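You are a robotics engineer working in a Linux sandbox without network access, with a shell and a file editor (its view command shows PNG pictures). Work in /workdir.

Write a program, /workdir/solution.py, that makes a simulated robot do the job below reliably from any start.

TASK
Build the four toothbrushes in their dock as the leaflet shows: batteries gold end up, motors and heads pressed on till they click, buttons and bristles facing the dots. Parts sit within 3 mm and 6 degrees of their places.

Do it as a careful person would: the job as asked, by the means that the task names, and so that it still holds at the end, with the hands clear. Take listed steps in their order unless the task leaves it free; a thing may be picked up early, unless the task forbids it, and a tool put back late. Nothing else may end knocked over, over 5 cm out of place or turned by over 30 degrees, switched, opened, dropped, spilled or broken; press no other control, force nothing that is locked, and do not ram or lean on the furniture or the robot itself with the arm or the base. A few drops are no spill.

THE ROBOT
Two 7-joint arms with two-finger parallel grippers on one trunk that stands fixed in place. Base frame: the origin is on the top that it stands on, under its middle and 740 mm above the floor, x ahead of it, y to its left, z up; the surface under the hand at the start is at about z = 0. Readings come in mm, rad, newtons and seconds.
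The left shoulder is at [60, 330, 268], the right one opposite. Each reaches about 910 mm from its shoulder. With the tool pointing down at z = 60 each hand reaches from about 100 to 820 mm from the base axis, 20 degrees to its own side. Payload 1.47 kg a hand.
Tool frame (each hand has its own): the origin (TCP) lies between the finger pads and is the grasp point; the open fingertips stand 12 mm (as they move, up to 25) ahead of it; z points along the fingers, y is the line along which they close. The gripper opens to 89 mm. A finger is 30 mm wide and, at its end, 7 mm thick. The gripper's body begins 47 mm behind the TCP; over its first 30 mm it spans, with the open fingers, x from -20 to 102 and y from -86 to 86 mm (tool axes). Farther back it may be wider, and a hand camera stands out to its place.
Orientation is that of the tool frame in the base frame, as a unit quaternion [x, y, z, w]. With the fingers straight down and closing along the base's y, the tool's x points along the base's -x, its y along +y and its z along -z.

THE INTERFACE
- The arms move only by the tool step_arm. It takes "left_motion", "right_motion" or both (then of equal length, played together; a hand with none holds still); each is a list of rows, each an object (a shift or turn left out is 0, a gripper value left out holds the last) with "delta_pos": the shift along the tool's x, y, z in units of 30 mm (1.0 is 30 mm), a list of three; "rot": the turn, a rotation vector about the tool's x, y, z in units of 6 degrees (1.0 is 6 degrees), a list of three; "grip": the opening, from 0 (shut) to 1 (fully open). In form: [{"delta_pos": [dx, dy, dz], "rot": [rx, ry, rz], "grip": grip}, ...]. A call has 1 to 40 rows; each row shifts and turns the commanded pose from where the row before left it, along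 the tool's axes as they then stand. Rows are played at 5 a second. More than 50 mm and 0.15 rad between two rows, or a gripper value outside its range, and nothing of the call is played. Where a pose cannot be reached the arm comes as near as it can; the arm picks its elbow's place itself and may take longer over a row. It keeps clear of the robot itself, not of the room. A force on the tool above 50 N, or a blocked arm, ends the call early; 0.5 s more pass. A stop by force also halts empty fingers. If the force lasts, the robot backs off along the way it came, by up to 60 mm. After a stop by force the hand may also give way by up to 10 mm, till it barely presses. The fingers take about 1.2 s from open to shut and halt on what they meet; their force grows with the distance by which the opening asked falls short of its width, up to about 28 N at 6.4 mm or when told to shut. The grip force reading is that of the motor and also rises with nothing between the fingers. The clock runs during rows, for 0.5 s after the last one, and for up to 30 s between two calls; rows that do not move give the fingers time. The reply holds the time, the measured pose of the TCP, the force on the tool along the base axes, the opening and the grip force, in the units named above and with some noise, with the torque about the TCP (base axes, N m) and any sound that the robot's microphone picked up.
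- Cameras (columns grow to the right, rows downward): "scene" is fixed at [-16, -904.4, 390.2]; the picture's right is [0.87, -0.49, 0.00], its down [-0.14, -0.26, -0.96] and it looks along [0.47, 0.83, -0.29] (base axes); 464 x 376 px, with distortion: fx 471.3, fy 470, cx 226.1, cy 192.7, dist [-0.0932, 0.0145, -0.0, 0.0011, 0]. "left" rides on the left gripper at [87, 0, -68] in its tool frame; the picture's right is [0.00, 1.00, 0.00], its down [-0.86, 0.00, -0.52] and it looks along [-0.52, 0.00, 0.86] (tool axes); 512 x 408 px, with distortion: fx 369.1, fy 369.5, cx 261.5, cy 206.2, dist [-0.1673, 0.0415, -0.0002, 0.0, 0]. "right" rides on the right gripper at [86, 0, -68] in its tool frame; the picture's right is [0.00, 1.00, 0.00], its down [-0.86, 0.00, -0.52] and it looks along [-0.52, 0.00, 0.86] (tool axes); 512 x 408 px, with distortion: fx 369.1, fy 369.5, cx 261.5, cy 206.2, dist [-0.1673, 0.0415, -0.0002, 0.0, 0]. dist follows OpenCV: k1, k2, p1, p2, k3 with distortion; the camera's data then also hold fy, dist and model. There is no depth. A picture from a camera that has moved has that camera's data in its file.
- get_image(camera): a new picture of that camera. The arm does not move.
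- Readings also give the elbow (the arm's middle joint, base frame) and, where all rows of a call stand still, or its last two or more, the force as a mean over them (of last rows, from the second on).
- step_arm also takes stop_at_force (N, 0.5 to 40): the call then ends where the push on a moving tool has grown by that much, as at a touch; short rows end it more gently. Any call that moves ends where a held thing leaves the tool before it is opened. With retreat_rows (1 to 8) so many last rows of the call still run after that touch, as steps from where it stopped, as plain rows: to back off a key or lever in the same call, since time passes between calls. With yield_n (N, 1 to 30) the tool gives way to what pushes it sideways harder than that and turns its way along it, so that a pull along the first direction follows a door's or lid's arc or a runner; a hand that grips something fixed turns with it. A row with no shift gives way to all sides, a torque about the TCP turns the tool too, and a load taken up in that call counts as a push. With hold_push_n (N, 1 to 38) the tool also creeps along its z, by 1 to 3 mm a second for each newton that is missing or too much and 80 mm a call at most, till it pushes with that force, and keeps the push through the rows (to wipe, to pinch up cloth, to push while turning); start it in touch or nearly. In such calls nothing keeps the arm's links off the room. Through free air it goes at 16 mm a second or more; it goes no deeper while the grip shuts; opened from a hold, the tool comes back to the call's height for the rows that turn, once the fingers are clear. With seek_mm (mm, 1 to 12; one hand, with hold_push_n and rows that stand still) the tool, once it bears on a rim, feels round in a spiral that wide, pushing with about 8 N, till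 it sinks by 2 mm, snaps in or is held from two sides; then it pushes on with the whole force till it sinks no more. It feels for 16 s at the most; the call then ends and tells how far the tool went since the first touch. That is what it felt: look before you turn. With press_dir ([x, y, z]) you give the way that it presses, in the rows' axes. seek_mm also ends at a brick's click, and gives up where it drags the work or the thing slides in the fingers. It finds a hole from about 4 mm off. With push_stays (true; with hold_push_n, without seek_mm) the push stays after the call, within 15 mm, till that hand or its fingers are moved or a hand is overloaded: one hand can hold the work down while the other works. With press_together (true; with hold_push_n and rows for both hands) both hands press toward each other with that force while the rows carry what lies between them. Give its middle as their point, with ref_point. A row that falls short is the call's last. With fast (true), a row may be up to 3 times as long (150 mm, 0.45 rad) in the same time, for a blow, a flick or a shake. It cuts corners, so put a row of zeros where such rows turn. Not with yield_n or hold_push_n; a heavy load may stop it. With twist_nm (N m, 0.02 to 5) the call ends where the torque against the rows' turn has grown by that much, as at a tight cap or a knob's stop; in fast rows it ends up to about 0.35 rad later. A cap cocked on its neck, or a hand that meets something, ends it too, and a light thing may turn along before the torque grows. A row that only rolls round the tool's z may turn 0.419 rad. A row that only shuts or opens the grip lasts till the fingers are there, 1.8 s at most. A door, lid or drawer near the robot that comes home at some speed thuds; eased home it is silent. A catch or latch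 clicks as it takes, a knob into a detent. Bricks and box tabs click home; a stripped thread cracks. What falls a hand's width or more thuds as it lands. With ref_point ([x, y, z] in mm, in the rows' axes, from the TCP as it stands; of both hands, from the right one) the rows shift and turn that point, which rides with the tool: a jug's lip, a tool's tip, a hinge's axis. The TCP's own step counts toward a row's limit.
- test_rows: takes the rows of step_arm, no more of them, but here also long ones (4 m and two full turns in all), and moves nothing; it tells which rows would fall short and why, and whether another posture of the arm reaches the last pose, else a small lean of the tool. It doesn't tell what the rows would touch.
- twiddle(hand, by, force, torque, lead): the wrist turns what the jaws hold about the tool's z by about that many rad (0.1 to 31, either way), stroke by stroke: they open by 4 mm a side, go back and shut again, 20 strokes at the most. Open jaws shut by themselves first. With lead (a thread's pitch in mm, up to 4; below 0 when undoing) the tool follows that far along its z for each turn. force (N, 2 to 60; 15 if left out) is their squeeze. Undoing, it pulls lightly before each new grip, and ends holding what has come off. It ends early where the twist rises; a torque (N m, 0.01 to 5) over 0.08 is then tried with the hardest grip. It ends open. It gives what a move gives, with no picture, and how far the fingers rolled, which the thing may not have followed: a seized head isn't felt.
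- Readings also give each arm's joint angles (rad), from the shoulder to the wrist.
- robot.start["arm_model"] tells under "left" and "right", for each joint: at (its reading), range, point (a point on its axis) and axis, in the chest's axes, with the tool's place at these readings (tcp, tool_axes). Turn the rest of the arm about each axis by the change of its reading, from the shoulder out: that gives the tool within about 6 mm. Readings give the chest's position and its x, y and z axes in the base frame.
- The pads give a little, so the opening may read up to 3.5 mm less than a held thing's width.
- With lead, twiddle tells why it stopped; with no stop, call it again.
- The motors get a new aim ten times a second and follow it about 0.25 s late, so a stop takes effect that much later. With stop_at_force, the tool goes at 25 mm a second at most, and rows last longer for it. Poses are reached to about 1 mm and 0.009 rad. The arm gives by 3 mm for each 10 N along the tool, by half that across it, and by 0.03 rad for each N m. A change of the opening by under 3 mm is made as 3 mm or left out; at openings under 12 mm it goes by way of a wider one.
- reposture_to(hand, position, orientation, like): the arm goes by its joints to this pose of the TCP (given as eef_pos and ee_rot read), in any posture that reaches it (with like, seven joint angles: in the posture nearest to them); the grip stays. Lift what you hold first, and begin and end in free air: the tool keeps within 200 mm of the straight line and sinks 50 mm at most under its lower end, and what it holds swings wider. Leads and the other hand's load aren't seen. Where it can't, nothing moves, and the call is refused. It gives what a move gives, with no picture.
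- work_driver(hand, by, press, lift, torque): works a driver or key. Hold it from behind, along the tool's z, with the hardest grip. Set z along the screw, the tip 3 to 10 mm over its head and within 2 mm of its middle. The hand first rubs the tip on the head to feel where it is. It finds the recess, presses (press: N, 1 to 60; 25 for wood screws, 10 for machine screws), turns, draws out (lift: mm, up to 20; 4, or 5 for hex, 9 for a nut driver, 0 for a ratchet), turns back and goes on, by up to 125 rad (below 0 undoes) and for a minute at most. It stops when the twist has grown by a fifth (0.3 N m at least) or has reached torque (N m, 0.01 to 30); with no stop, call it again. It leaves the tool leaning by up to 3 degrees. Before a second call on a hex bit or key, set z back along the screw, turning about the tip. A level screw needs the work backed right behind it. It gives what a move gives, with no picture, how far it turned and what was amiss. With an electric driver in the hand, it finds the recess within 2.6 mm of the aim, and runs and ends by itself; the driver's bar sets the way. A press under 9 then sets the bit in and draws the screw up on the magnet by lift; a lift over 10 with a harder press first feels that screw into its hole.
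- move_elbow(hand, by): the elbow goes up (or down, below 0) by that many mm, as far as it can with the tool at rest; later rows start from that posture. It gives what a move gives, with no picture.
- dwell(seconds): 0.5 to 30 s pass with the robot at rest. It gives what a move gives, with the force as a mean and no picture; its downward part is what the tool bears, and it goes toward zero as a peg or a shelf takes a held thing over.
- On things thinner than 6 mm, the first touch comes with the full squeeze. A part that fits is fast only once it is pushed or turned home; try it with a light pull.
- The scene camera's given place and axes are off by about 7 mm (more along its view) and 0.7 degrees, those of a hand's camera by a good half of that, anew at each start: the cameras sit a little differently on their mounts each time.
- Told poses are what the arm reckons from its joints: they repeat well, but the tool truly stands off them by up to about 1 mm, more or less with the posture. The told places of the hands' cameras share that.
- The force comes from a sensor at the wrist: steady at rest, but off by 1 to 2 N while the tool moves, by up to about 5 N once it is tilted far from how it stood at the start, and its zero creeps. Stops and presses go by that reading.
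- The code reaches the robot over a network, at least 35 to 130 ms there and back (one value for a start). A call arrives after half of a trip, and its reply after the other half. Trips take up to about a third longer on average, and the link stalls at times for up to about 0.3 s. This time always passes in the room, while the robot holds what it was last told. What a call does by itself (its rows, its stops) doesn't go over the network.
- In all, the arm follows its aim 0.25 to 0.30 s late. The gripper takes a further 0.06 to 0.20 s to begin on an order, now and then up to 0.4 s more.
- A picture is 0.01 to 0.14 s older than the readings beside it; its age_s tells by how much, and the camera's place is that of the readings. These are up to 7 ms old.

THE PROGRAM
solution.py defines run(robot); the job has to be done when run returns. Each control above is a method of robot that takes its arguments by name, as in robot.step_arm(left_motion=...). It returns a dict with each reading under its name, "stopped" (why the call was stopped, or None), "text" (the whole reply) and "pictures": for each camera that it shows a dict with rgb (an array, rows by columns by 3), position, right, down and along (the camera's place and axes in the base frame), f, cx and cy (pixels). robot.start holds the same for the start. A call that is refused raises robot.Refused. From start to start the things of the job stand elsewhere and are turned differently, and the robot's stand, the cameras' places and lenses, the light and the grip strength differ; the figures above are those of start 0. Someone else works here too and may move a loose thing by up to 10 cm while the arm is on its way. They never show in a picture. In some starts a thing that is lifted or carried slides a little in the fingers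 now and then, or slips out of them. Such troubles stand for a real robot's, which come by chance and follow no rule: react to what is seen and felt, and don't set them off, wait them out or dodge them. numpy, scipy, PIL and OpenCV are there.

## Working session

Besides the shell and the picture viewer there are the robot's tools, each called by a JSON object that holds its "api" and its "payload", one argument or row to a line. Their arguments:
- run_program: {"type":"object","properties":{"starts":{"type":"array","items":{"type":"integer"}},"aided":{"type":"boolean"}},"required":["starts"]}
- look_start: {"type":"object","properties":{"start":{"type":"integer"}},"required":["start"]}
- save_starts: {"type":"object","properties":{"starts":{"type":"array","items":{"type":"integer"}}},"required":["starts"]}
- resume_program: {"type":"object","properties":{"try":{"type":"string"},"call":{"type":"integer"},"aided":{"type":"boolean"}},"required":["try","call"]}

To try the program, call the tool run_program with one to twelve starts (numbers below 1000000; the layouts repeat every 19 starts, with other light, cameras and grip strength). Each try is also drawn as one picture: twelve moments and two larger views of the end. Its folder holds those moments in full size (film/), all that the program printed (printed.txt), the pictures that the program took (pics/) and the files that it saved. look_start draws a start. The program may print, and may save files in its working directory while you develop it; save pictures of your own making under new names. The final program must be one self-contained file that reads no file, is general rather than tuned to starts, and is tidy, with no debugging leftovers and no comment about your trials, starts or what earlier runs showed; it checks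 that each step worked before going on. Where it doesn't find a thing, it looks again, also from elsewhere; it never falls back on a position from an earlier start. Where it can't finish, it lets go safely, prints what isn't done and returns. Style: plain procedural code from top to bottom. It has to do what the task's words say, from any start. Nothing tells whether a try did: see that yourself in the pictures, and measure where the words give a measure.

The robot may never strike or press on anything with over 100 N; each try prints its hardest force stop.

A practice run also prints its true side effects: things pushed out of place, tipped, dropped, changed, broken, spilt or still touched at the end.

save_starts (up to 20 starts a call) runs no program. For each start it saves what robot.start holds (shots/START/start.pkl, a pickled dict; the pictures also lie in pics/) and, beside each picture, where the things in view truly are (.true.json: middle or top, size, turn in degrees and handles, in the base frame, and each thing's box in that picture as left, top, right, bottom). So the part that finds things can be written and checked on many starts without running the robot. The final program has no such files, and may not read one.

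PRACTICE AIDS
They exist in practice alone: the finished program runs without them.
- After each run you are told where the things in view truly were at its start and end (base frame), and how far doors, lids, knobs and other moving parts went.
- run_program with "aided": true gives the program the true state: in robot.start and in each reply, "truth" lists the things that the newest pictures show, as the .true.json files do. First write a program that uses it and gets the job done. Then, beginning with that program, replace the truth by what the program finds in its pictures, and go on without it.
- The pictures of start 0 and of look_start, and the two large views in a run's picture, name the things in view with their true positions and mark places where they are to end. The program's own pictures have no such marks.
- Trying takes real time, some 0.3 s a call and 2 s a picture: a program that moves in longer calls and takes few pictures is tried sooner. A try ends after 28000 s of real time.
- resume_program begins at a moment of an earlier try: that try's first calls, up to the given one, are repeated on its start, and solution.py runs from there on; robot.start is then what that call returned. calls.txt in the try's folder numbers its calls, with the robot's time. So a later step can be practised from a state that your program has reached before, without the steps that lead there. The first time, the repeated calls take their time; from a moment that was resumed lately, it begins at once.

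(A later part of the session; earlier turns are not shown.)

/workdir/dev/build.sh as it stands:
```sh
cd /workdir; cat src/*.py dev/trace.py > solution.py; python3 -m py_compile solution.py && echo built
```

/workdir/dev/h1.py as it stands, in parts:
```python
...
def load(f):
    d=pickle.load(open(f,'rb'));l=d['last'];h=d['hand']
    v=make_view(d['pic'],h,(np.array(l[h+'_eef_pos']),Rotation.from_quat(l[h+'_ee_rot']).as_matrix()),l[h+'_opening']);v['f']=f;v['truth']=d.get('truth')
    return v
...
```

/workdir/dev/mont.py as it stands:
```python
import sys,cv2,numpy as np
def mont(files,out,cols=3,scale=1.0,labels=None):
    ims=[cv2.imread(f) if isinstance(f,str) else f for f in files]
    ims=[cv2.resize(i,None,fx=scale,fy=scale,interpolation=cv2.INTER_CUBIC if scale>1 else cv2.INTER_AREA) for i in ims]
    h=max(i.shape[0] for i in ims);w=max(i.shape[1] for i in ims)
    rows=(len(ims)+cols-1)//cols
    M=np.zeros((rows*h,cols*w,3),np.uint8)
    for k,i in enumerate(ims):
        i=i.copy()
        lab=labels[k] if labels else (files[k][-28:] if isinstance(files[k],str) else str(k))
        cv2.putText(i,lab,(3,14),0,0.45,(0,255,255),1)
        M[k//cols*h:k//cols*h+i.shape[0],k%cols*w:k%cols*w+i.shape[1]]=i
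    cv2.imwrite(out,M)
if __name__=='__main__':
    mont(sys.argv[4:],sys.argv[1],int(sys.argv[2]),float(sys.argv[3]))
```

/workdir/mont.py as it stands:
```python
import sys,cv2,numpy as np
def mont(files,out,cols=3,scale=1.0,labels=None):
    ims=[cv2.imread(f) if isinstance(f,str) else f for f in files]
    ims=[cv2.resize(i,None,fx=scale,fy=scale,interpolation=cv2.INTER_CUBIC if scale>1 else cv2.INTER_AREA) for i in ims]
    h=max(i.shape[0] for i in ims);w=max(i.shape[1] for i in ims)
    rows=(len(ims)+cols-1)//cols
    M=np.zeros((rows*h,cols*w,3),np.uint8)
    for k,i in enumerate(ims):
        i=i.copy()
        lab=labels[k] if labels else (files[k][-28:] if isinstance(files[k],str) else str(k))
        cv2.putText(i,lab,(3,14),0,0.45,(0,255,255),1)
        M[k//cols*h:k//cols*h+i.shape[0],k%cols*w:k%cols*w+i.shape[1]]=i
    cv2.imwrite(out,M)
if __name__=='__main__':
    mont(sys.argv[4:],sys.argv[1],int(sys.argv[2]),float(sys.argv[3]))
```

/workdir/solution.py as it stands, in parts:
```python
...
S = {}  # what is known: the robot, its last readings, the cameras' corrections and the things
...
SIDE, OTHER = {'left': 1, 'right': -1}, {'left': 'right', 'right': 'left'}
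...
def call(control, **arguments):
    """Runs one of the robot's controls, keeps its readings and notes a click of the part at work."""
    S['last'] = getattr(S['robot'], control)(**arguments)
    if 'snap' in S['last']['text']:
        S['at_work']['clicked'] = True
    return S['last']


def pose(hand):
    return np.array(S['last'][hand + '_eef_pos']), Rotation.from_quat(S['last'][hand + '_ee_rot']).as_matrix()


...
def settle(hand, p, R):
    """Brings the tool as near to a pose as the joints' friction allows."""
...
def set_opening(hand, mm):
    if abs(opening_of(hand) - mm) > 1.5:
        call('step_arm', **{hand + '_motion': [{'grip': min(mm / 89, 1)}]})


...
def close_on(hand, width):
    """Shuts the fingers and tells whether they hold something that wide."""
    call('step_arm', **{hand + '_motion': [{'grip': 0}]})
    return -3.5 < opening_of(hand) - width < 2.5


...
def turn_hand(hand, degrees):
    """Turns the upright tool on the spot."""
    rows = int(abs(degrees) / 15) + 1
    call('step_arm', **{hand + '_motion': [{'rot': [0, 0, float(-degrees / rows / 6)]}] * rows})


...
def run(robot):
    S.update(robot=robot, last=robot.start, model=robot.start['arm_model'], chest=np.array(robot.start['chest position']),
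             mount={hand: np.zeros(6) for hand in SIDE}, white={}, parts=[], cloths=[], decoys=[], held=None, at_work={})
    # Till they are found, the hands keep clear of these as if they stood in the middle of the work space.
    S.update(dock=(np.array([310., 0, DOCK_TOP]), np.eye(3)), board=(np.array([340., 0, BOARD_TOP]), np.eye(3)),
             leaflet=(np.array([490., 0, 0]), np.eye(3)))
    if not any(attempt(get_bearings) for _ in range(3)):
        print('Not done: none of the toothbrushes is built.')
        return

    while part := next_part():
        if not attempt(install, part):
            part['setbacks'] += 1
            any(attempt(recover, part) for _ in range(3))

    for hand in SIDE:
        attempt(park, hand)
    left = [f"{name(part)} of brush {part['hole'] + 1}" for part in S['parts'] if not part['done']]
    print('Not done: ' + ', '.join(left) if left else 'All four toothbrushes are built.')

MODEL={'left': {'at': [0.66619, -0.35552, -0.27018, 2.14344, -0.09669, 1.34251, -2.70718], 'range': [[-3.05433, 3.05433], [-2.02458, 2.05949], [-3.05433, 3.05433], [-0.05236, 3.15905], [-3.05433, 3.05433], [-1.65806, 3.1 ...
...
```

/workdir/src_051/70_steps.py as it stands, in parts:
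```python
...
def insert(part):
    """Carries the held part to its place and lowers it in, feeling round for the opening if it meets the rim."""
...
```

{"api": "resume_program", "payload": {
  "try": "051_start246",
  "call": 1862,
  "aided": true
}}

```text
start 246: the program ran to its end; ended at 2701 s after 32 calls; force stops 0; side effects: none; picture: runs/053_start246/film.png
truly, at the start (base frame, mm): blue brush handle middle [297.0, 353.0, 51.0], turned -24.0 degrees; toothbrush battery middle [247.0, 216.0, 37.0], turned -32.0 degrees; yellow name ring middle [259.0, -390.0, 17.0], turned -118.0 degrees; pink brush handle middle [377.0, 44.0, 51.0], turned -73.0 degrees; toothbrush battery middle [128.0, 207.0, 7.0], turned -89.0 degrees; green name ring middle [81.0, -256.0, 5.0], turned 146.0 degrees; orange brush handle middle [388.0, 492.0, 12.0], turned 176.0 degrees; toothbrush battery middle [126.0, 257.0, 7.0], turned 88.0 degrees; purple name ring middle [258.0, -222.0, 17.0], turned -94.0 degrees; teal brush handle middle [409.0, 250.0, 51.0], turned 104.0 degrees; toothbrush battery middle [267.0, 396.0, 37.0], turned -90.0 degrees; red name ring middle [42.0, -121.0, 5.0], turned -88.0 degrees; blue brush motor middle [495.0, -213.0, 13.0], turned 15.0 degrees; blue brush head middle [310.0, -294.0, 50.0], turned -90.0 degrees; pink brush motor middle [456.0, -360.0, 24.0], turned 168.0 degrees; pink brush head middle [310.0, -170.0, 50.0], turned -90.0 degrees
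truly, at the end (base frame, mm): blue brush handle middle [280.0, 111.0, 59.0], turned -26.0 degrees; yellow name ring middle [279.0, 110.0, 149.0], turned -119.0 degrees; pink brush handle middle [279.0, 51.0, 59.0], turned -75.0 degrees; green name ring middle [279.0, 50.0, 149.0], turned 70.0 degrees; orange brush handle middle [279.0, -10.0, 59.0], turned 97.0 degrees; purple name ring middle [279.0, -10.0, 149.0], turned -91.0 degrees; teal brush handle middle [279.0, -70.0, 59.0], turned 100.0 degrees; red name ring middle [279.0, -70.0, 149.0], turned 86.0 degrees; blue brush motor middle [280.0, 111.0, 135.0], turned -91.0 degrees; blue brush head middle [277.0, 111.0, 192.0], turned -90.0 degrees; pink brush motor middle [279.0, 51.0, 135.0], turned -91.0 degrees; pink brush head middle [277.0, 51.0, 192.0], turned -90.0 degrees; orange brush motor middle [279.0, -10.0, 135.0], turned -88.0 degrees; orange brush head middle [277.0, -10.0, 192.0], turned -90.0 degrees; teal brush motor middle [279.0, -70.0, 135.0], turned -96.0 degrees; teal brush head middle [277.0, -70.0, 192.0], turned -88.0 degrees
before [('orange brush han', [279.0, -10.0, 59.0], 97.0), ('teal brush handl', [280.0, -69.0, 59.0], 101.0), ('red name ring', [280.0, -69.0, 150.0], 89.0), ('orange brush mot', [279.0, -10.0, 135.0], -88.0), ('orange brush hea', [277.0, -10.0, 192.0], -90.0), ('teal brush motor', [280.0, -69.0, 136.0], -93.0), ('teal brush head', [277.0, -69.0, 193.0], -90.0)]
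True
True 12.0
turned [('orange brush han', [279.0, -10.0, 59.0], 97.0), ('teal brush handl', [280.0, -69.0, 59.0], 101.0), ('red name ring', [279.0, -68.0, 150.0], 101.0), ('orange brush mot', [279.0, -10.0, 135.0], -88.0), ('orange brush hea', [277.0, -10.0, 192.0], -90.0), ('teal brush motor', [280.0, -68.0, 136.0], -81.0), ('teal brush head', [277.0, -69.0, 193.0], -78.0)]
back [('orange brush han', [279.0, -10.0, 59.0], 97.0), ('teal brush handl', [280.0, -69.0, 59.0], 101.0), ('orange brush mot', [279.0, -10.0, 135.0], -88.0), ('orange brush hea', [277.0, -10.0, 192.0], -90.0), ('teal brush motor', [280.0, -69.0, 136.0], -93.0)]
12 [281.0, -67.3, 226.7] [-0.1, -0.9, 11.9] []
18 [281.9, -67.0, 225.4] [0.0, -1.5, 18.3] ['heard: snap']
24 [283.1, -66.0, 225.6] [0.2, -2.2, 23.3] []
30 [284.2, -65.6, 224.0] [0.6, -2.4, 29.2] []
pressed [('orange brush han', [279.0, -10.0, 59.0], 97.0), ('teal brush handl', [280.0, -70.0, 59.0], 102.0), ('orange brush mot', [279.0, -10.0, 135.0], -88.0), ('orange brush hea', [277.0, -10.0, 192.0], -90.0), ('teal brush motor', [280.0, -70.0, 135.0], -92.0), ('teal brush head', [278.0, -70.0, 192.0], -89.0)]
turned [('orange brush han', [279.0, -10.0, 59.0], 97.0), ('teal brush handl', [280.0, -68.0, 59.0], 104.0), ('orange brush mot', [279.0, -10.0, 135.0], -88.0), ('orange brush hea', [277.0, -10.0, 192.0], -90.0), ('teal brush motor', [280.0, -66.0, 135.0], -89.0), ('teal brush head', [277.0, -65.0, 192.0], -79.0)]
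end [('orange brush han', [279.0, -10.0, 59.0], 97.0), ('teal brush handl', [279.0, -70.0, 59.0], 100.0), ('orange brush mot', [279.0, -10.0, 135.0], -88.0), ('orange brush hea', [277.0, -10.0, 192.0], -90.0), ('teal brush motor', [279.0, -70.0, 135.0], -96.0), ('teal brush head', [277.0, -70.0, 192.0], -88.0)]
```

```bash
cd /workdir && cp final_051.py solution.py && awk '{print $4}' runs/051_start246/calls.txt | sort | uniq -c; python3 - <<'E'
import glob,json,os,numpy as np
r='runs/051_start246'
F=sorted(glob.glob(r+'/pics/*.json'),key=lambda f:int(os.path.basename(f).split('_')[0]))
print(len(F))
C=[l.split() for l in open(r+'/calls.txt')]
g=[c for c in C if c[3]=='get_image']
print(len(g))
F=[f for f in F if not os.path.basename(f).startswith('000')]
m={int(c[0]):f for c,f in zip(g,F)}
prev=0
for c in C:
    n=int(c[0]);t=float(c[1])
    if 1195<n<1280 or n>1825:
        j=json.load(open(m[n])) if n in m else None
        print(n,t,'%.1f'%(t-prev),c[3],(os.path.basename(m[n]),np.round(j['position'],1).tolist(),np.round(j['along'],3).tolist()) if j else '')
    prev=t
E
```

```text
    273 dwell
    273 get_image
    343 reposture_to
    826 step_arm
    147 test_rows
276
273
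1196 1703.3 2.2 reposture_to 
1197 1704.9 1.6 step_arm 
1198 1706.0 1.1 dwell 
1199 1706.0 0.0 get_image ('1261_right.json', [140.9, -71.4, 252.2], [0.822, -0.002, -0.57])
1200 1707.7 1.7 step_arm 
1201 1709.1 1.4 reposture_to 
1202 1709.1 0.0 test_rows 
1203 1711.7 2.6 step_arm 
1204 1712.5 0.8 step_arm 
1205 1713.2 0.7 step_arm 
1206 1714.0 0.8 step_arm 
1207 1714.8 0.8 step_arm 
1208 1716.3 1.5 step_arm 
1209 1717.1 0.8 step_arm 
1210 1717.9 0.8 step_arm 
1211 1718.7 0.8 step_arm 
1212 1719.5 0.8 step_arm 
1213 1720.5 1.0 dwell 
1214 1720.5 0.0 get_image ('1276_right.json', [195.0, -72.1, 219.8], [0.518, -0.004, -0.855])
1215 1721.7 1.2 step_arm 
1216 1723.7 2.0 step_arm 
1217 1724.9 1.2 step_arm 
1218 1728.1 3.2 step_arm 
1219 1729.1 1.0 dwell 
1220 1729.1 0.0 get_image ('1282_right.json', [195.0, -72.3, 219.5], [0.52, -0.0, -0.854])
1221 1730.3 1.2 step_arm 
1222 1732.3 2.0 step_arm 
1223 1733.5 1.2 step_arm 
1224 1736.7 3.2 step_arm 
1225 1737.4 0.7 step_arm 
1226 1738.2 0.8 step_arm 
1227 1739.0 0.8 step_arm 
1228 1739.7 0.7 step_arm 
1229 1740.8 1.1 dwell 
1230 1740.9 0.1 get_image ('1293_right.json', [194.5, -72.5, 219.1], [0.523, 0.0, -0.853])
1231 1742.2 1.3 step_arm 
1232 1743.6 1.4 step_arm 
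1233 1744.8 1.2 step_arm 
1234 1746.8 2.0 step_arm 
1235 1747.5 0.7 step_arm 
1236 1748.3 0.8 step_arm 
1237 1749.1 0.8 step_arm 
1238 1749.9 0.8 step_arm 
1239 1751.0 1.1 dwell 
1240 1751.0 0.0 get_image ('1303_right.json', [195.2, -72.2, 219.6], [0.523, -0.001, -0.853])
1241 1752.2 1.2 step_arm 
1242 1753.0 0.8 step_arm 
1243 1754.8 1.8 step_arm 
1244 1756.8 2.0 step_arm 
1245 1757.7 0.9 step_arm 
1246 1758.9 1.2 step_arm 
1247 1759.7 0.8 step_arm 
1248 1760.5 0.8 step_arm 
1249 1761.2 0.7 step_arm 
1250 1762.0 0.8 step_arm 
1251 1763.0 1.0 dwell 
1252 1763.1 0.1 get_image ('1315_right.json', [195.2, -72.6, 220.7], [0.515, -0.002, -0.857])
1253 1764.1 1.0 step_arm 
1254 1765.3 1.2 step_arm 
1255 1768.7 3.4 reposture_to 
1256 1772.0 3.3 reposture_to 
1257 1772.1 0.1 test_rows 
1258 1777.2 5.1 step_arm 
1259 1778.8 1.6 step_arm 
1260 1779.8 1.0 dwell 
1261 1779.8 0.0 get_image ('1324_right.json', [165.8, -447.3, 182.7], [0.622, 0.213, -0.754])
1262 1780.7 0.9 step_arm 
1263 1785.1 4.4 reposture_to 
1264 1786.2 1.1 dwell 
1265 1786.2 0.0 get_image ('1328_right.json', [314.5, -299.6, 183.2], [-0.341, -0.593, -0.729])
1266 1788.8 2.6 reposture_to 
1267 1789.8 1.0 dwell 
1268 1789.9 0.1 get_image ('1331_right.json', [314.1, -487.3, 183.9], [-0.338, 0.591, -0.733])
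1269 1793.8 3.9 step_arm 
1270 1797.1 3.3 reposture_to 
1271 1797.1 0.0 test_rows 
1272 1799.4 2.3 step_arm 
1273 1799.5 0.1 test_rows 
1274 1800.5 1.0 dwell 
1275 1800.5 0.0 get_image ('1338_right.json', [192.5, -391.0, 178.7], [0.285, -0.008, -0.958])
1276 1802.4 1.9 step_arm 
1277 1804.7 2.3 step_arm 
1278 1806.1 1.4 step_arm 
1279 1807.7 1.6 step_arm 
1826 2623.0 0.8 step_arm 
1827 2623.8 0.8 step_arm 
1828 2626.1 2.3 step_arm 
1829 2627.5 1.4 step_arm 
1830 2629.1 1.6 step_arm 
1831 2630.1 1.0 step_arm 
1832 2632.2 2.1 reposture_to 
1833 2632.3 0.1 test_rows 
1834 2633.3 1.0 dwell 
1835 2633.3 0.0 get_image ('1906_right.json', [196.4, -72.8, 333.3], [0.517, -0.0, -0.856])
1836 2635.1 1.8 step_arm 
1837 2635.9 0.8 step_arm 
1838 2636.9 1.0 dwell 
1839 2637.0 0.1 get_image ('1910_right.json', [194.7, -71.4, 309.9], [0.517, -0.0, -0.856])
1840 2638.1 1.1 step_arm 
1841 2640.3 2.2 step_arm 
1842 2641.4 1.1 dwell 
1843 2641.4 0.0 get_image ('1914_right.json', [194.2, -71.4, 293.0], [0.522, 0.003, -0.853])
1844 2642.5 1.1 step_arm 
1845 2643.4 0.9 step_arm 
1846 2645.6 2.2 step_arm 
1847 2647.4 1.8 step_arm 
1848 2649.1 1.7 step_arm 
1849 2650.6 1.5 step_arm 
1850 2652.3 1.7 step_arm 
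1851 2653.6 1.3 reposture_to 
1852 2655.3 1.7 step_arm 
1853 2656.4 1.1 dwell 
1854 2656.4 0.0 get_image ('1925_right.json', [141.7, -71.3, 312.3], [0.821, -0.004, -0.572])
1855 2657.3 0.9 reposture_to 
1856 2658.4 1.1 dwell 
1857 2658.4 0.0 get_image ('1928_right.json', [141.4, -71.1, 305.7], [0.82, -0.004, -0.572])
1858 2659.9 1.5 reposture_to 
1859 2661.0 1.1 dwell 
1860 2661.0 0.0 get_image ('1931_right.json', [238.1, -71.4, 342.7], [0.427, -0.003, -0.904])
1861 2662.9 1.9 reposture_to 
1862 2664.7 1.8 reposture_to 
```

```bash
cd /workdir && cat > dev/seq.py <<'E'
import glob,json,os,sys,numpy as np
r=sys.argv[1];lo,hi=int(sys.argv[2]),int(sys.argv[3])
F=sorted(glob.glob(r+'/pics/*.json'),key=lambda f:int(os.path.basename(f).split('_')[0]))
C=[l.split() for l in open(r+'/calls.txt')]
g=[c for c in C if c[3]=='get_image']
F=[f for f in F if not os.path.basename(f).startswith('000')]
m={int(c[0]):f for c,f in zip(g,F)}
prev=0;line=''
for c in C:
    n=int(c[0]);t=float(c[1])
    if lo<=n<=hi:
        if n in m:
            j=json.load(open(m[n]));print(line);line='';print('  #',n,os.path.basename(m[n]),np.round(j['position'],1).tolist(),np.round(j['along'],3).tolist())
        else: line+=' %s%.1f'%({'step_arm':'','dwell':'d','reposture_to':'R','test_rows':'t'}[c[3]],t-prev)
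    prev=t
print(line)
E
python3 dev/seq.py runs/051_start246 820 1256 | grep -B1 -A1 -E "\[19[3-7]\.[0-9], .*, 2(19|2[01])\.[0-9]\]"
python3 - <<'E'
import cv2,sys
sys.path.insert(0,'/workdir/dev')
from mont import mont
import numpy as np
fs=['1153_right','1165_right','1293_right','1303_right','1315_right','1925_right']
mont([cv2.imread(f'/workdir/runs/051_start246/pics/{f}.png') for f in fs],'/workdir/v/a.png',3,1.2,fs)
E
```

```text
 0.8 1.5 0.8 d1.0
  # 824 879_right.json [195.6, 108.3, 220.3] [0.516, 0.001, -0.856]
 1.2 2.0 1.1 3.2 d1.0
  # 830 885_right.json [195.3, 108.3, 220.0] [0.517, -0.0, -0.856]
 1.4 1.9 1.0 3.4 0.7 d1.1
  # 837 893_right.json [195.5, 108.5, 219.8] [0.517, -0.002, -0.856]
 1.4 0.8 1.8 1.5 0.8 1.2 d1.0
  # 845 901_right.json [195.6, 109.4, 220.0] [0.516, -0.006, -0.857]
 0.9 1.1 R2.8 R2.7 t0.0 4.5 1.7 d1.1
--
 1.6 R1.4 t0.0 1.8 0.8 0.8 0.9 0.7 1.4 0.8 0.8 0.7 0.8 d1.0
  # 911 968_right.json [195.4, 48.8, 220.0] [0.518, -0.001, -0.856]
 1.4 2.0 1.1 3.2 0.8 0.7 0.8 d1.1
  # 920 977_right.json [195.6, 48.3, 220.7] [0.515, 0.002, -0.857]
 1.4 2.0 1.2 3.1 d1.1
  # 926 983_right.json [195.7, 48.8, 220.1] [0.515, -0.002, -0.857]
 1.4 1.9 1.2 3.2 0.8 d1.0
  # 933 990_right.json [195.4, 48.7, 219.4] [0.52, -0.001, -0.854]
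 1.0 1.4 1.0 1.1 0.8 0.8 0.8 0.8 0.8 d1.0
  # 944 1002_right.json [196.1, 48.6, 220.2] [0.514, -0.001, -0.858]
 1.2 0.8 1.7 1.6 0.8 1.2 0.7 0.8 0.8 0.8 d1.0
  # 956 1014_right.json [195.9, 48.8, 221.1] [0.512, 0.002, -0.859]
 0.9 1.1 R2.7 t0.0 4.5 1.5 d1.1
--
 2.1 R1.4 t0.0 2.0 0.8 0.8 0.7 0.8 1.4 0.7 0.8 0.8 0.8 d1.0
  # 1057 1117_right.json [195.2, -11.5, 220.1] [0.519, -0.005, -0.854]
 1.3 2.0 0.9 3.2 0.8 0.7 0.8 0.8 d1.0
  # 1067 1127_right.json [194.7, -11.4, 219.2] [0.52, -0.001, -0.854]
 1.2 2.1 1.1 3.2 0.8 0.8 0.7 0.8 d1.0
  # 1077 1137_right.json [194.8, -11.6, 219.1] [0.523, -0.002, -0.852]
 1.2 2.0 0.9 3.2 0.8 0.7 0.8 d1.1
  # 1086 1146_right.json [194.7, -12.1, 219.1] [0.521, -0.001, -0.853]
 1.4 1.3 1.2 1.2 0.8 d1.0
  # 1093 1153_right.json [195.6, -12.1, 220.0] [0.514, -0.001, -0.858]
 1.4 0.8 1.8 2.1 0.7 1.3 0.7 0.8 0.8 0.8 d1.0
  # 1105 1165_right.json [195.4, -11.9, 220.2] [0.518, 0.002, -0.855]
 1.0 1.0 R2.1 R1.4 t0.0 5.2 1.6 d1.0
--
 1.7 R1.4 t0.0 2.6 0.8 0.7 0.8 0.8 1.5 0.8 0.8 0.8 0.8 d1.0
  # 1214 1276_right.json [195.0, -72.1, 219.8] [0.518, -0.004, -0.855]
 1.2 2.0 1.2 3.2 d1.0
  # 1220 1282_right.json [195.0, -72.3, 219.5] [0.52, -0.0, -0.854]
 1.2 2.0 1.2 3.2 0.7 0.8 0.8 0.7 d1.1
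  # 1230 1293_right.json [194.5, -72.5, 219.1] [0.523, 0.0, -0.853]
 1.3 1.4 1.2 2.0 0.7 0.8 0.8 0.8 d1.1
  # 1240 1303_right.json [195.2, -72.2, 219.6] [0.523, -0.001, -0.853]
 1.2 0.8 1.8 2.0 0.9 1.2 0.8 0.8 0.7 0.8 d1.0
  # 1252 1315_right.json [195.2, -72.6, 220.7] [0.515, -0.002, -0.857]
 1.0 1.2 R3.4 R3.3
```

View /workdir/v/a.png

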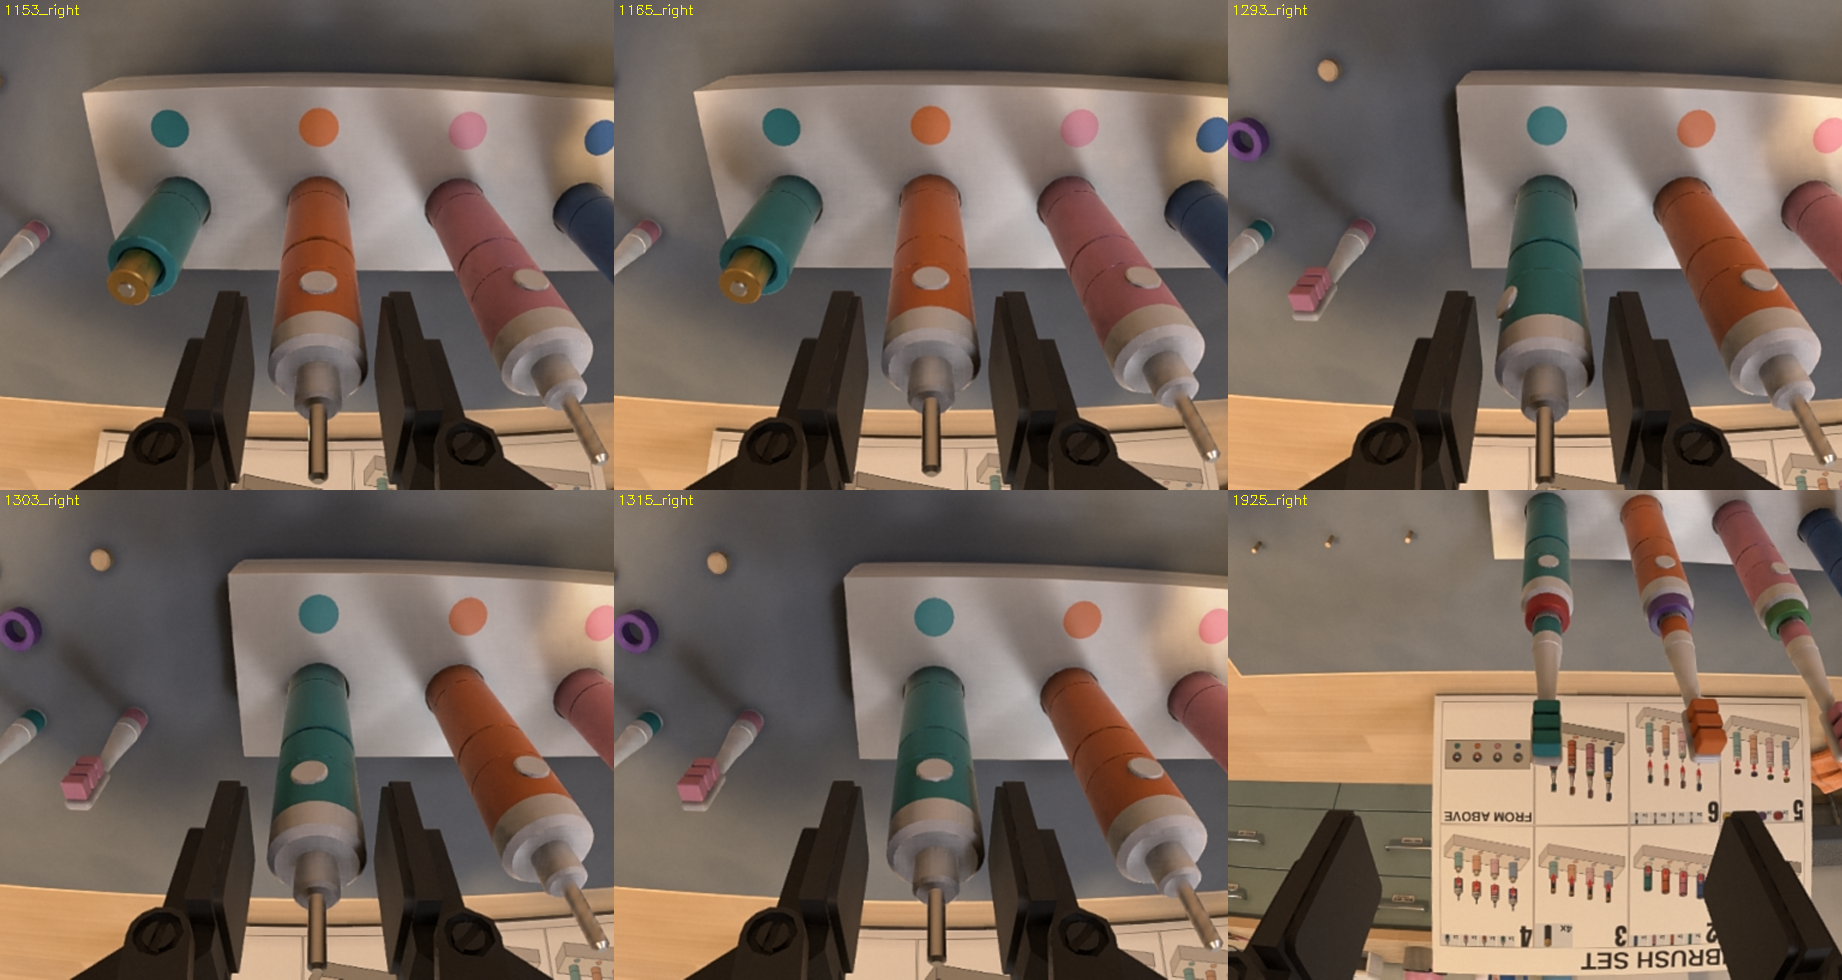

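```bash
cd /workdir && python3 dev/seq.py runs/051_start246 1256 1862 | cut -c1-200 | awk 'NR>0' | tail -130
```

```text
  # 1462 1529_right.json [325.3, -39.7, 411.3] [0.472, 0.0, -0.882]
 R2.1 d1.1
  # 1465 1532_right.json [290.3, -222.3, 410.7] [0.476, -0.015, -0.879]
 R2.1 d1.0
  # 1468 1535_right.json [236.4, -262.6, 410.6] [-0.045, -0.033, -0.998]
 R1.5 d1.0
  # 1471 1538_right.json [269.0, -431.2, 410.8] [-0.067, -0.085, -0.994]
 R2.9 R2.8 R2.9 d1.0
  # 1476 1543_right.json [293.5, -438.2, 410.8] [0.449, -0.092, -0.889]
 R2.7 R2.6 R2.6 d1.1
  # 1481 1548_right.json [168.6, 18.3, 292.3] [0.574, -0.002, -0.819]
 R8.9 t0.0 2.4 d1.0
  # 1486 1553_right.json [151.8, -223.2, 183.4] [0.642, 0.122, -0.757]
 1.1 R3.2 t0.0 2.0 d1.0
  # 1492 1559_right.json [313.0, -128.7, 183.1] [-0.337, -0.598, -0.727]
 R2.6 d1.0
  # 1495 1562_right.json [314.5, -317.1, 183.8] [-0.34, 0.59, -0.732]
 4.9 R2.7 R2.6 t0.0 2.5 t0.0 d1.1
  # 1503 1570_right.json [172.1, -223.5, 155.4] [0.523, -0.006, -0.852]
 1.8 0.8 2.3 1.4 1.6 1.2 R2.4 t0.0 d1.1
  # 1513 1580_right.json [196.1, -12.8, 302.1] [0.516, -0.003, -0.856]
 2.5 0.8 0.8 0.7 0.8 d1.1
  # 1520 1587_right.json [194.9, -12.2, 278.7] [0.517, -0.003, -0.856]
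 1.9 0.8 2.3 1.2 1.6 R1.4 1.8 d1.0
  # 1529 1597_right.json [141.2, -12.0, 312.6] [0.822, -0.001, -0.569]
 2.0 R1.2 R1.3 t0.0 7.8 d1.1
  # 1536 1604_right.json [-93.6, -202.0, 248.4] [0.593, 0.334, -0.733]
 1.9 R1.4 R1.3 t0.0 9.9 d1.0
  # 1543 1611_right.json [97.8, -29.8, 170.8] [-0.206, -0.624, -0.753]
 0.9 R4.5 t0.0 1.4 d1.1
  # 1549 1617_right.json [98.9, -217.5, 171.3] [-0.213, 0.617, -0.758]
 2.7 1.3 R1.6 R1.4 t0.0 2.8 t0.1 d1.0
  # 1558 1626_right.json [143.6, -123.3, 121.9] [-0.719, 0.002, -0.695]
 1.6 0.7 0.8 2.4 1.3 1.6 1.7 R3.1 R3.0 t0.0 d1.0
  # 1570 1638_right.json [182.6, -71.7, 280.2] [0.722, -0.0, -0.692]
 1.7 0.8 0.8 0.8 d1.0
  # 1576 1644_right.json [181.5, -71.7, 255.9] [0.722, -0.0, -0.692]
 1.9 0.7 0.8 0.8 0.8 1.4 d1.1
  # 1584 1652_right.json [181.6, -71.8, 227.6] [0.722, -0.0, -0.692]
 0.9 0.8 1.5 0.8 0.8 2.5 1.2 1.6 R1.1 1.7 d1.1
  # 1596 1664_right.json [140.6, -71.8, 312.8] [0.822, -0.001, -0.569]
 R1.8 d1.0
  # 1599 1667_right.json [293.4, -190.8, 182.8] [0.687, -0.0, -0.727]
 R3.3 d1.1
  # 1602 1670_right.json [456.1, -96.9, 183.3] [-0.342, -0.592, -0.73]
 R2.7 d1.0
  # 1605 1673_right.json [456.8, -284.6, 182.8] [-0.344, 0.592, -0.728]
 3.5 1.0 R4.3 t0.0 3.9 t0.1 d1.0
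  # 1613 1682_right.json [340.3, -128.9, 154.9] [0.369, -0.365, -0.855]
 1.7 0.7 0.8 0.8 0.7 2.4 1.4 1.6 1.0 R1.5 t0.1 d1.0
  # 1626 1695_right.json [194.8, 48.1, 302.1] [0.517, -0.001, -0.856]
 1.8 1.0 0.7 0.8 0.8 d1.0
  # 1633 1702_right.json [194.1, 48.1, 277.6] [0.516, -0.001, -0.856]
 1.9 0.8 0.7 0.8 0.8 2.3 1.5 1.5 R1.4 1.7 d1.1
  # 1645 1714_right.json [141.3, 47.6, 312.8] [0.819, 0.0, -0.573]
 R1.8 R1.4 d1.1
  # 1649 1718_right.json [205.6, -295.6, 216.4] [0.687, -0.004, -0.727]
 R3.4 d1.0
  # 1652 1721_right.json [368.4, -202.3, 216.9] [-0.342, -0.594, -0.728]
 R2.6 d1.0
  # 1655 1724_right.json [368.3, -389.5, 216.3] [-0.342, 0.593, -0.729]
 4.3 R4.9 t0.0 1.2 t0.0 d1.0
  # 1662 1731_right.json [227.2, -296.2, 188.0] [0.518, -0.001, -0.855]
 1.8 0.8 0.8 0.8 0.9 2.3 1.4 1.6 1.2 R2.1 R2.0 t0.1 d1.0
  # 1676 1745_right.json [195.9, 108.0, 332.5] [0.521, -0.005, -0.854]
 2.6 0.8 0.8 0.7 0.8 d1.1
  # 1683 1752_right.json [194.3, 109.0, 309.2] [0.518, 0.001, -0.855]
 1.1 0.8 2.4 1.9 1.4 1.7 0.9 R1.3 1.7 d1.1
  # 1694 1763_right.json [141.3, 108.1, 312.7] [0.822, -0.002, -0.569]
 R0.9 d1.0
  # 1697 1766_right.json [141.2, 107.7, 305.7] [0.822, -0.002, -0.569]
 R1.4 d1.0
  # 1700 1769_right.json [238.7, 108.5, 343.1] [0.424, -0.003, -0.906]
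 R1.5 R1.4 d1.0
  # 1704 1773_right.json [205.1, -171.9, 217.4] [0.683, -0.0, -0.73]
 R3.1 d1.1
  # 1707 1776_right.json [367.7, -77.2, 217.1] [-0.341, -0.594, -0.729]
 R2.7 d1.0
  # 1710 1779_right.json [368.5, -264.9, 217.0] [-0.342, 0.593, -0.729]
 3.3 R5.1 t0.1 1.1 t0.0 d1.1
  # 1717 1787_right.json [226.8, -172.4, 188.0] [0.522, 0.002, -0.853]
 1.9 2.3 1.4 1.6 1.1 R2.2 t0.1 d1.0
  # 1726 1796_right.json [195.7, 47.0, 334.4] [0.517, -0.003, -0.856]
 2.6 0.8 0.8 0.7 0.8 d1.1
  # 1733 1803_right.json [194.8, 48.5, 310.1] [0.517, -0.003, -0.856]
 1.2 2.5 1.8 1.6 1.6 0.9 R1.2 1.8 d1.1
  # 1743 1813_right.json [141.4, 47.4, 312.9] [0.821, 0.0, -0.57]
 R0.9 d1.0
  # 1746 1816_right.json [141.1, 47.3, 305.9] [0.822, 0.001, -0.57]
 R1.5 d1.0
  # 1749 1819_right.json [238.4, 48.1, 343.0] [0.426, 0.002, -0.905]
 R2.3 R2.2 d1.1
  # 1753 1823_right.json [204.7, -358.0, 216.5] [0.686, -0.002, -0.728]
 R3.0 d1.1
  # 1756 1826_right.json [367.7, -263.8, 217.2] [-0.34, -0.593, -0.73]
 R2.7 d1.0
  # 1759 1829_right.json [367.7, -451.9, 217.2] [-0.34, 0.591, -0.732]
 2.7 R3.1 t0.1 1.2 t0.0 d1.0
  # 1766 1836_right.json [227.2, -358.0, 188.3] [0.518, -0.001, -0.856]
 1.8 0.8 0.8 0.7 2.4 1.4 1.6 1.0 R3.6 R3.5 t0.0 d1.1
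  # 1779 1849_right.json [196.7, -11.5, 334.7] [0.516, 0.0, -0.857]
 1.8 0.8 0.7 0.8 0.8 d1.0
  # 1786 1856_right.json [194.1, -12.6, 309.8] [0.524, -0.002, -0.852]
 1.1 0.8 0.7 0.8 0.8 2.4 1.7 1.8 1.6 0.9 R1.3 1.6 d1.2
  # 1800 1870_right.json [141.5, -11.5, 313.1] [0.821, -0.0, -0.57]
 R0.9 d1.0
  # 1803 1873_right.json [141.7, -11.5, 306.3] [0.821, 0.0, -0.57]
 R2.3 d1.0
  # 1806 1876_right.json [238.3, -11.3, 342.9] [0.425, -0.001, -0.905]
 R2.6 d1.1
  # 1809 1879_right.json [206.0, -233.5, 216.6] [0.683, -0.002, -0.73]
 R3.2 d1.1
  # 1812 1882_right.json [368.1, -139.1, 217.0] [-0.34, -0.595, -0.728]
 R2.7 d1.0
  # 1815 1885_right.json [368.6, -326.6, 216.7] [-0.34, 0.592, -0.731]
 2.9 R5.2 t0.0 1.1 t0.1 d1.0
  # 1822 1892_right.json [226.7, -233.9, 187.3] [0.523, -0.002, -0.852]
 1.9 0.7 0.8 0.8 0.8 2.3 1.4 1.6 1.0 R2.1 t0.1 d1.0
  # 1835 1906_right.json [196.4, -72.8, 333.3] [0.517, -0.0, -0.856]
 1.8 0.8 d1.0
  # 1839 1910_right.json [194.7, -71.4, 309.9] [0.517, -0.0, -0.856]
 1.1 2.2 d1.1
  # 1843 1914_right.json [194.2, -71.4, 293.0] [0.522, 0.003, -0.853]
 1.1 0.9 2.2 1.8 1.7 1.5 1.7 R1.3 1.7 d1.1
  # 1854 1925_right.json [141.7, -71.3, 312.3] [0.821, -0.004, -0.572]
 R0.9 d1.1
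  # 1857 1928_right.json [141.4, -71.1, 305.7] [0.82, -0.004, -0.572]
 R1.5 d1.1
  # 1860 1931_right.json [238.1, -71.4, 342.7] [0.427, -0.003, -0.904]
 R1.9 R1.8
```

```bash
cd /workdir && cat > dev/seam.py <<'E'
import sys,json,cv2,numpy as np
sys.path.insert(0,'/workdir/dev')
from mont import mont
r=sys.argv[1];P=np.array(eval(sys.argv[2]),float);ims=[];L=[]
for f in sys.argv[3:]:
    j=json.load(open(f'{r}/pics/{f}_right.json'));im=cv2.imread(f'{r}/pics/{f}_right.png')
    R=np.stack([j[k] for k in('right','down','along')],1);q=(P-j['position'])@R;x=q[:2]/q[2];x*=1+j['dist'][0]*(x@x)
    u=x*j['f']+[j['cx'],j['cy']];s=q[2]/j['f']
    M=np.array([[-1/(7*s),0,u[0]+150/(7*s)],[0,-1/(7*s),u[1]+300/(7*s)]])
    c=cv2.warpAffine(im,M,(300,600),flags=cv2.INTER_CUBIC|cv2.WARP_INVERSE_MAP)
    ims.append((255*(c/255.)**0.7).astype(np.uint8));L.append(f)
mont(ims,'/workdir/v/a.png',6,1,L)
E
python3 dev/seam.py runs/051_start246 "(275,-70,115)" 1303 1315 1597 1638 1652 1664 1870 1906 1910 1914 1925 1928
```

```text
(no output)
```

View /workdir/v/a.png

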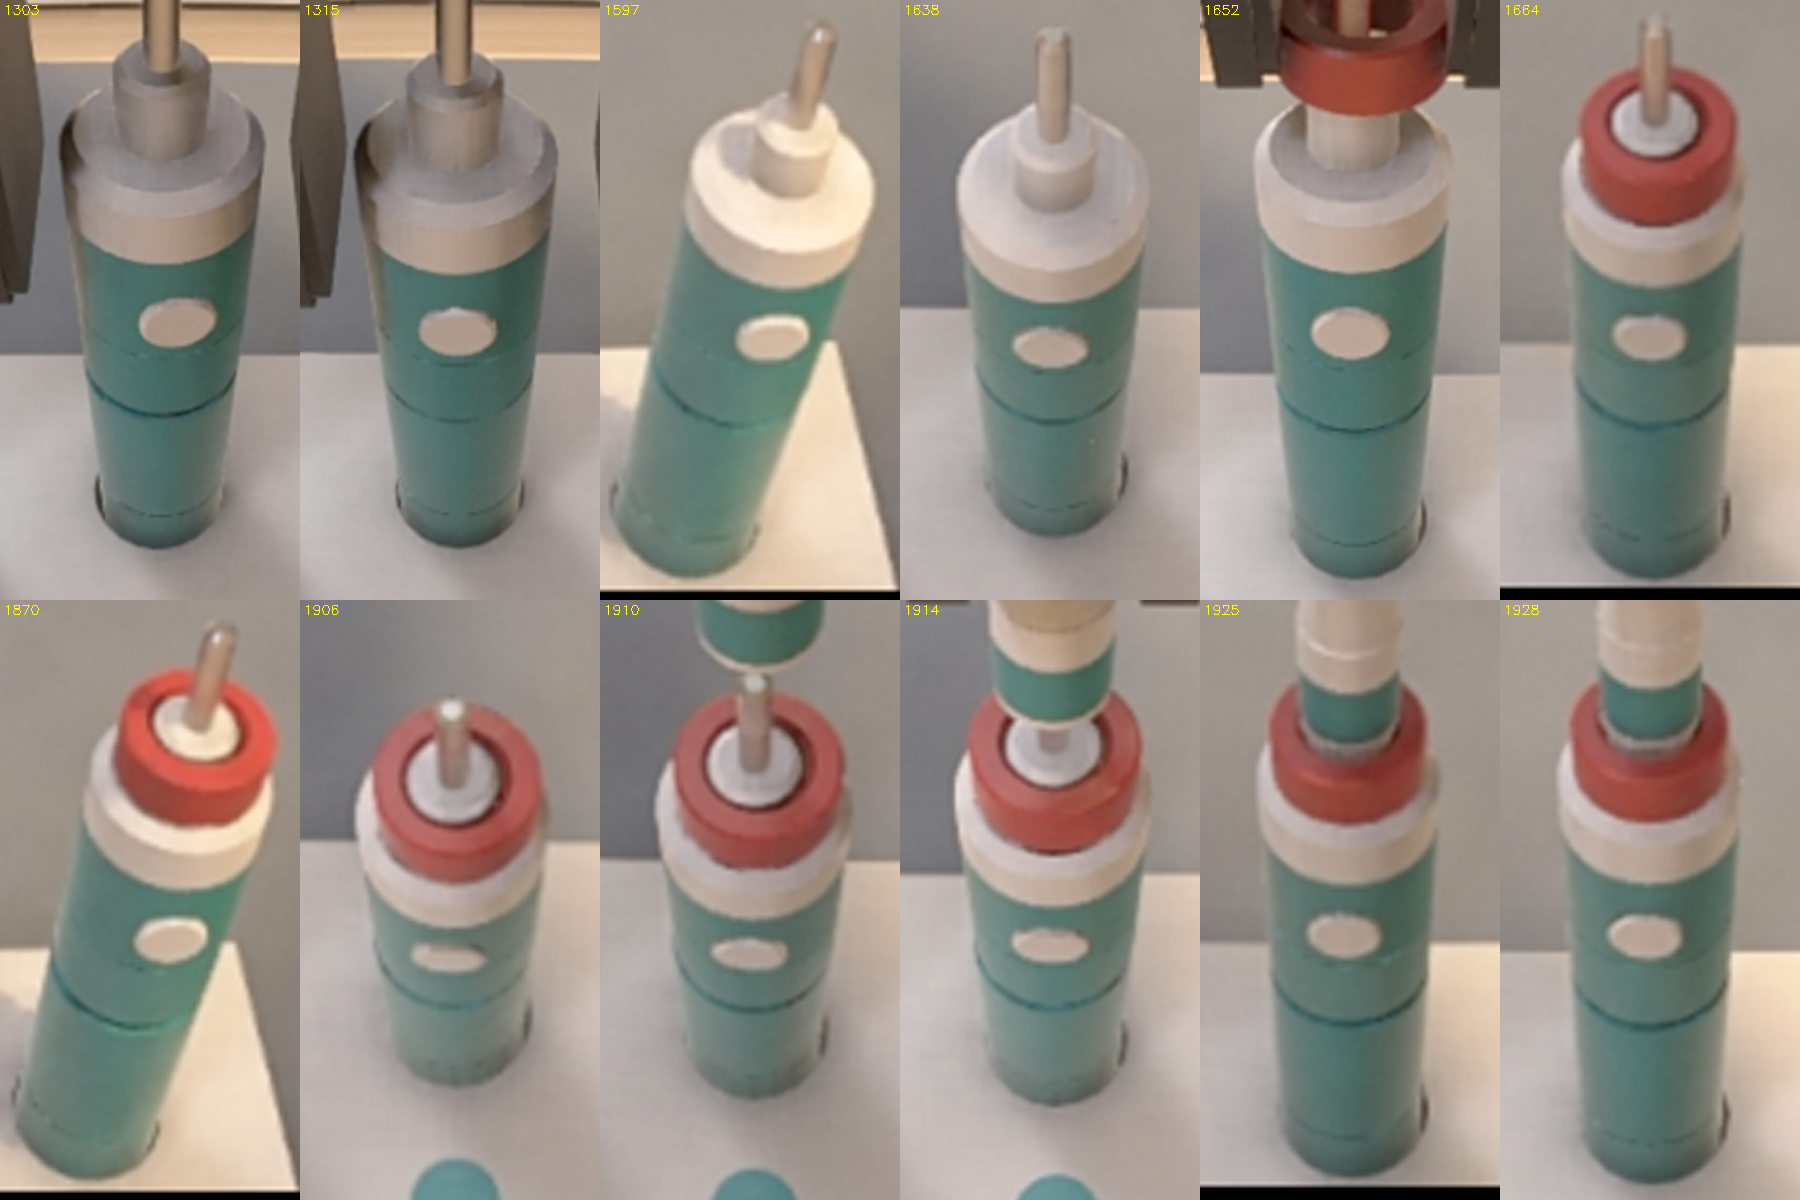

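```bash
cd /workdir && cat > dev/mk_exp.py <<'E'
import pickle,numpy as np,glob,sys
m=pickle.load(open(f'shots/{sys.argv[2]}/start.pkl','rb'))['arm_model']
def tol(x):
    if isinstance(x,dict):return {k:tol(v) for k,v in x.items()}
    return np.array(x).tolist() if not isinstance(x,str) else x
src=''.join(open(f).read() for f in sorted(glob.glob('src/*.py')))
open('solution.py','w').write(src+'\nMODEL='+repr(tol(m))+'\n'+open(sys.argv[1]).read())
E
cat > dev/latch2.py <<'E'

def run(robot):
    S.update(robot=robot, last=robot.start, model=MODEL, chest=np.array(robot.start['chest position']),
             mount={hand: np.zeros(6) for hand in SIDE}, white={}, parts=[], cloths=[], decoys=[], held=None, at_work={})
    h='right'
    def rd(tag):
        r=S['last'];print(tag,r['t'],r['right_eef_pos'],r['right_force'],r['right_wrist_torque'],r['right_opening'],r['stopped'],[l for l in r['text'].split('\n') if 'heard' in l])
    def show(tag):
        r=robot.get_image(camera='right')
        print(tag,[(t['name'][5:16],t.get('centre'),t.get('yaw'),t.get('tilt')) for t in r.get('truth',[]) if t['name'] in('teal brush handle','teal brush motor')])
    rd('start');p,R=pose(h)
    r=call('step_arm',right_motion=[{'delta_pos':[0,0,0]}]*6,hold_push_n=18);rd('press');print(r['text'][:600])
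    set_opening(h,35);rd('open')
    show('opened')
    settle(h,p,R);rd('settled');show('settled')
    close_on(h,25);turn_hand(h,12);rd('turn');show('turned');turn_hand(h,-12)
    set_opening(h,35);show('end')
E
python3 dev/mk_exp.py dev/latch2.py 246
```

```text
(no output)
```

{"api": "resume_program", "payload": {
  "try": "051_start246",
  "call": 1242,
  "aided": true
}}

```text
start 246: the program ran to its end; ended at 1764 s after 13 calls; force stops 0; side effects: none; picture: runs/054_start246/film.png
truly, at the start (base frame, mm): blue brush handle middle [297.0, 353.0, 51.0], turned -24.0 degrees; toothbrush battery middle [247.0, 216.0, 37.0], turned -32.0 degrees; yellow name ring middle [259.0, -390.0, 17.0], turned -118.0 degrees; pink brush handle middle [377.0, 44.0, 51.0], turned -73.0 degrees; toothbrush battery middle [128.0, 207.0, 7.0], turned -89.0 degrees; green name ring middle [81.0, -256.0, 5.0], turned 146.0 degrees; orange brush handle middle [388.0, 492.0, 12.0], turned 176.0 degrees; toothbrush battery middle [126.0, 257.0, 7.0], turned 88.0 degrees; purple name ring middle [258.0, -222.0, 17.0], turned -94.0 degrees; teal brush handle middle [409.0, 250.0, 51.0], turned 104.0 degrees; toothbrush battery middle [267.0, 396.0, 37.0], turned -90.0 degrees; red name ring middle [42.0, -121.0, 5.0], turned -88.0 degrees; blue brush motor middle [495.0, -213.0, 13.0], turned 15.0 degrees; blue brush head middle [310.0, -294.0, 50.0], turned -90.0 degrees; pink brush motor middle [456.0, -360.0, 24.0], turned 168.0 degrees; pink brush head middle [310.0, -170.0, 50.0], turned -90.0 degrees
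truly, at the end (base frame, mm): blue brush handle middle [280.0, 110.0, 59.0], turned -26.0 degrees; yellow name ring middle [259.0, -390.0, 17.0], turned -118.0 degrees; pink brush handle middle [280.0, 50.0, 59.0], turned -74.0 degrees; green name ring middle [81.0, -256.0, 5.0], turned 146.0 degrees; orange brush handle middle [280.0, -10.0, 59.0], turned 95.0 degrees; purple name ring middle [258.0, -222.0, 17.0], turned -94.0 degrees; teal brush handle middle [280.0, -70.0, 59.0], turned 103.0 degrees; red name ring middle [42.0, -121.0, 5.0], turned -88.0 degrees; blue brush motor middle [280.0, 110.0, 135.0], turned -90.0 degrees; blue brush head middle [310.0, -294.0, 50.0], turned -90.0 degrees; pink brush motor middle [280.0, 50.0, 135.0], turned -90.0 degrees; pink brush head middle [310.0, -170.0, 50.0], turned -90.0 degrees; orange brush motor middle [280.0, -10.0, 135.0], turned -90.0 degrees; teal brush motor middle [280.0, -70.0, 135.0], turned -89.0 degrees; teal brush head middle [310.0, -232.0, 50.0], turned -90.0 degrees; toothbrush dock middle [272.0, 20.0, 30.0], turned -90.0 degrees
start 1753.0 [281.4, -71.4, 153.1] [0.2, 0.8, 0.7] [-0.11, 0.07, 0.01] 24.4 None []
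press 1754.7 [283.4, -69.3, 151.2] [-0.9, -2.3, 18.4] [-0.21, 0.14, 0.0] 24.4 None ['heard: snap']
t: 1754.7
left_eef_pos: [369.4, 639.1, 379.3]
left_ee_rot: [-0.707, 0.707, -0.001, 0.001]
left_force: [0.3, -1.0, 0.3]
left_mean force: [0.31, -1.01, 0.23]
left_wrist_torque: [0.11, 0.03, -0.02]
left_opening: 88.8
left_grip_force: 0.0
left_joint angles: [-0.731, -0.127, -0.049, 1.747, -0.003, 1.52, -2.351]
left_elbow: [69.0, 342.0, 565.0]
right_eef_pos: [283.4, -69.3, 151.2]
right_ee_rot: [0.082, 0.997, 0.003, 0.006]
right_force: [-0.9, -2.3, 18.4]
right_mean force: [-0.89, -1.7, 14.83]
right_wrist_torque: [-0.21, 0.14, 0.0]
right_opening: 24.4
right_grip_force: 25.6
right_joint angles: [0.833
open 1756.8 [283.2, -69.5, 151.6] [0.1, 0.1, 0.6] [-0.03, 0.04, 0.0] 34.8 None []
opened [('brush handl', [280.0, -70.0, 59.0], 103.0, 0)]
settled 1759.5 [281.5, -71.2, 152.3] [0.3, 0.4, 0.6] [-0.07, 0.06, 0.01] 34.8 None []
settled [('brush handl', [280.0, -70.0, 59.0], 103.0, 0)]
turn 1761.7 [281.2, -71.3, 152.4] [-0.3, 0.2, 0.6] [-0.07, 0.04, 0.0] 24.4 None []
turned [('brush handl', [279.0, -71.0, 59.0], 115.0, 0)]
end [('brush handl', [280.0, -70.0, 59.0], 103.0, 0)]
```

```bash
cd /workdir && cp final_051.py solution.py && cat > dev/seam2.py <<'E'
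import sys,json,cv2,numpy as np,glob,os
sys.path.insert(0,'/workdir/dev')
from mont import mont
ims=[];L=[]
for r,P in (('051_start246',(280,-70)),('051_start245',(330,-120)),('051_start243',(330,-120)),('051_start244',(330,-70))):
    r='/workdir/runs/'+r
    F=sorted(glob.glob(r+'/pics/*_right.json'),key=lambda f:int(os.path.basename(f).split('_')[0]))
    J=[json.load(open(f)) for f in F]
    def sel(dx,z,tol=4):return [i for i,j in enumerate(J) if abs(j['position'][0]-P[0]-dx)<6 and abs(j['position'][1]-P[1])<8 and abs(j['position'][2]-z)<tol]
    a=sel(-85,220);b=sel(-139,312.8);c=sel(-85,333);d=sel(-85,310);e=sel(-139,306,2)
    for i in (a[-2],a[-1],b[0],c[-1],d[-1],b[-1],e[-1]):
        j=J[i];im=cv2.imread(F[i][:-5]+'.png')
        R=np.stack([j[k] for k in('right','down','along')],1);q=(np.array([P[0]-12,P[1],100])-j['position'])@R;x=q[:2]/q[2];x*=1+j['dist'][0]*(x@x)
        u=x*j['f']+[j['cx'],j['cy']];s=q[2]/j['f']
        M=np.array([[-1/(7*s),0,u[0]+135/(7*s)],[0,-1/(7*s),u[1]+130/(7*s)]])
        c_=cv2.warpAffine(im,M,(270,260),flags=cv2.INTER_CUBIC|cv2.WARP_INVERSE_MAP)
        ims.append((255*(c_/255.)**0.7).astype(np.uint8));L.append(r[-3:]+' '+os.path.basename(F[i])[:4])
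mont(ims,'/workdir/v/a.png',7,1,L)
E
python3 dev/seam2.py
```

```text
(no output)
```

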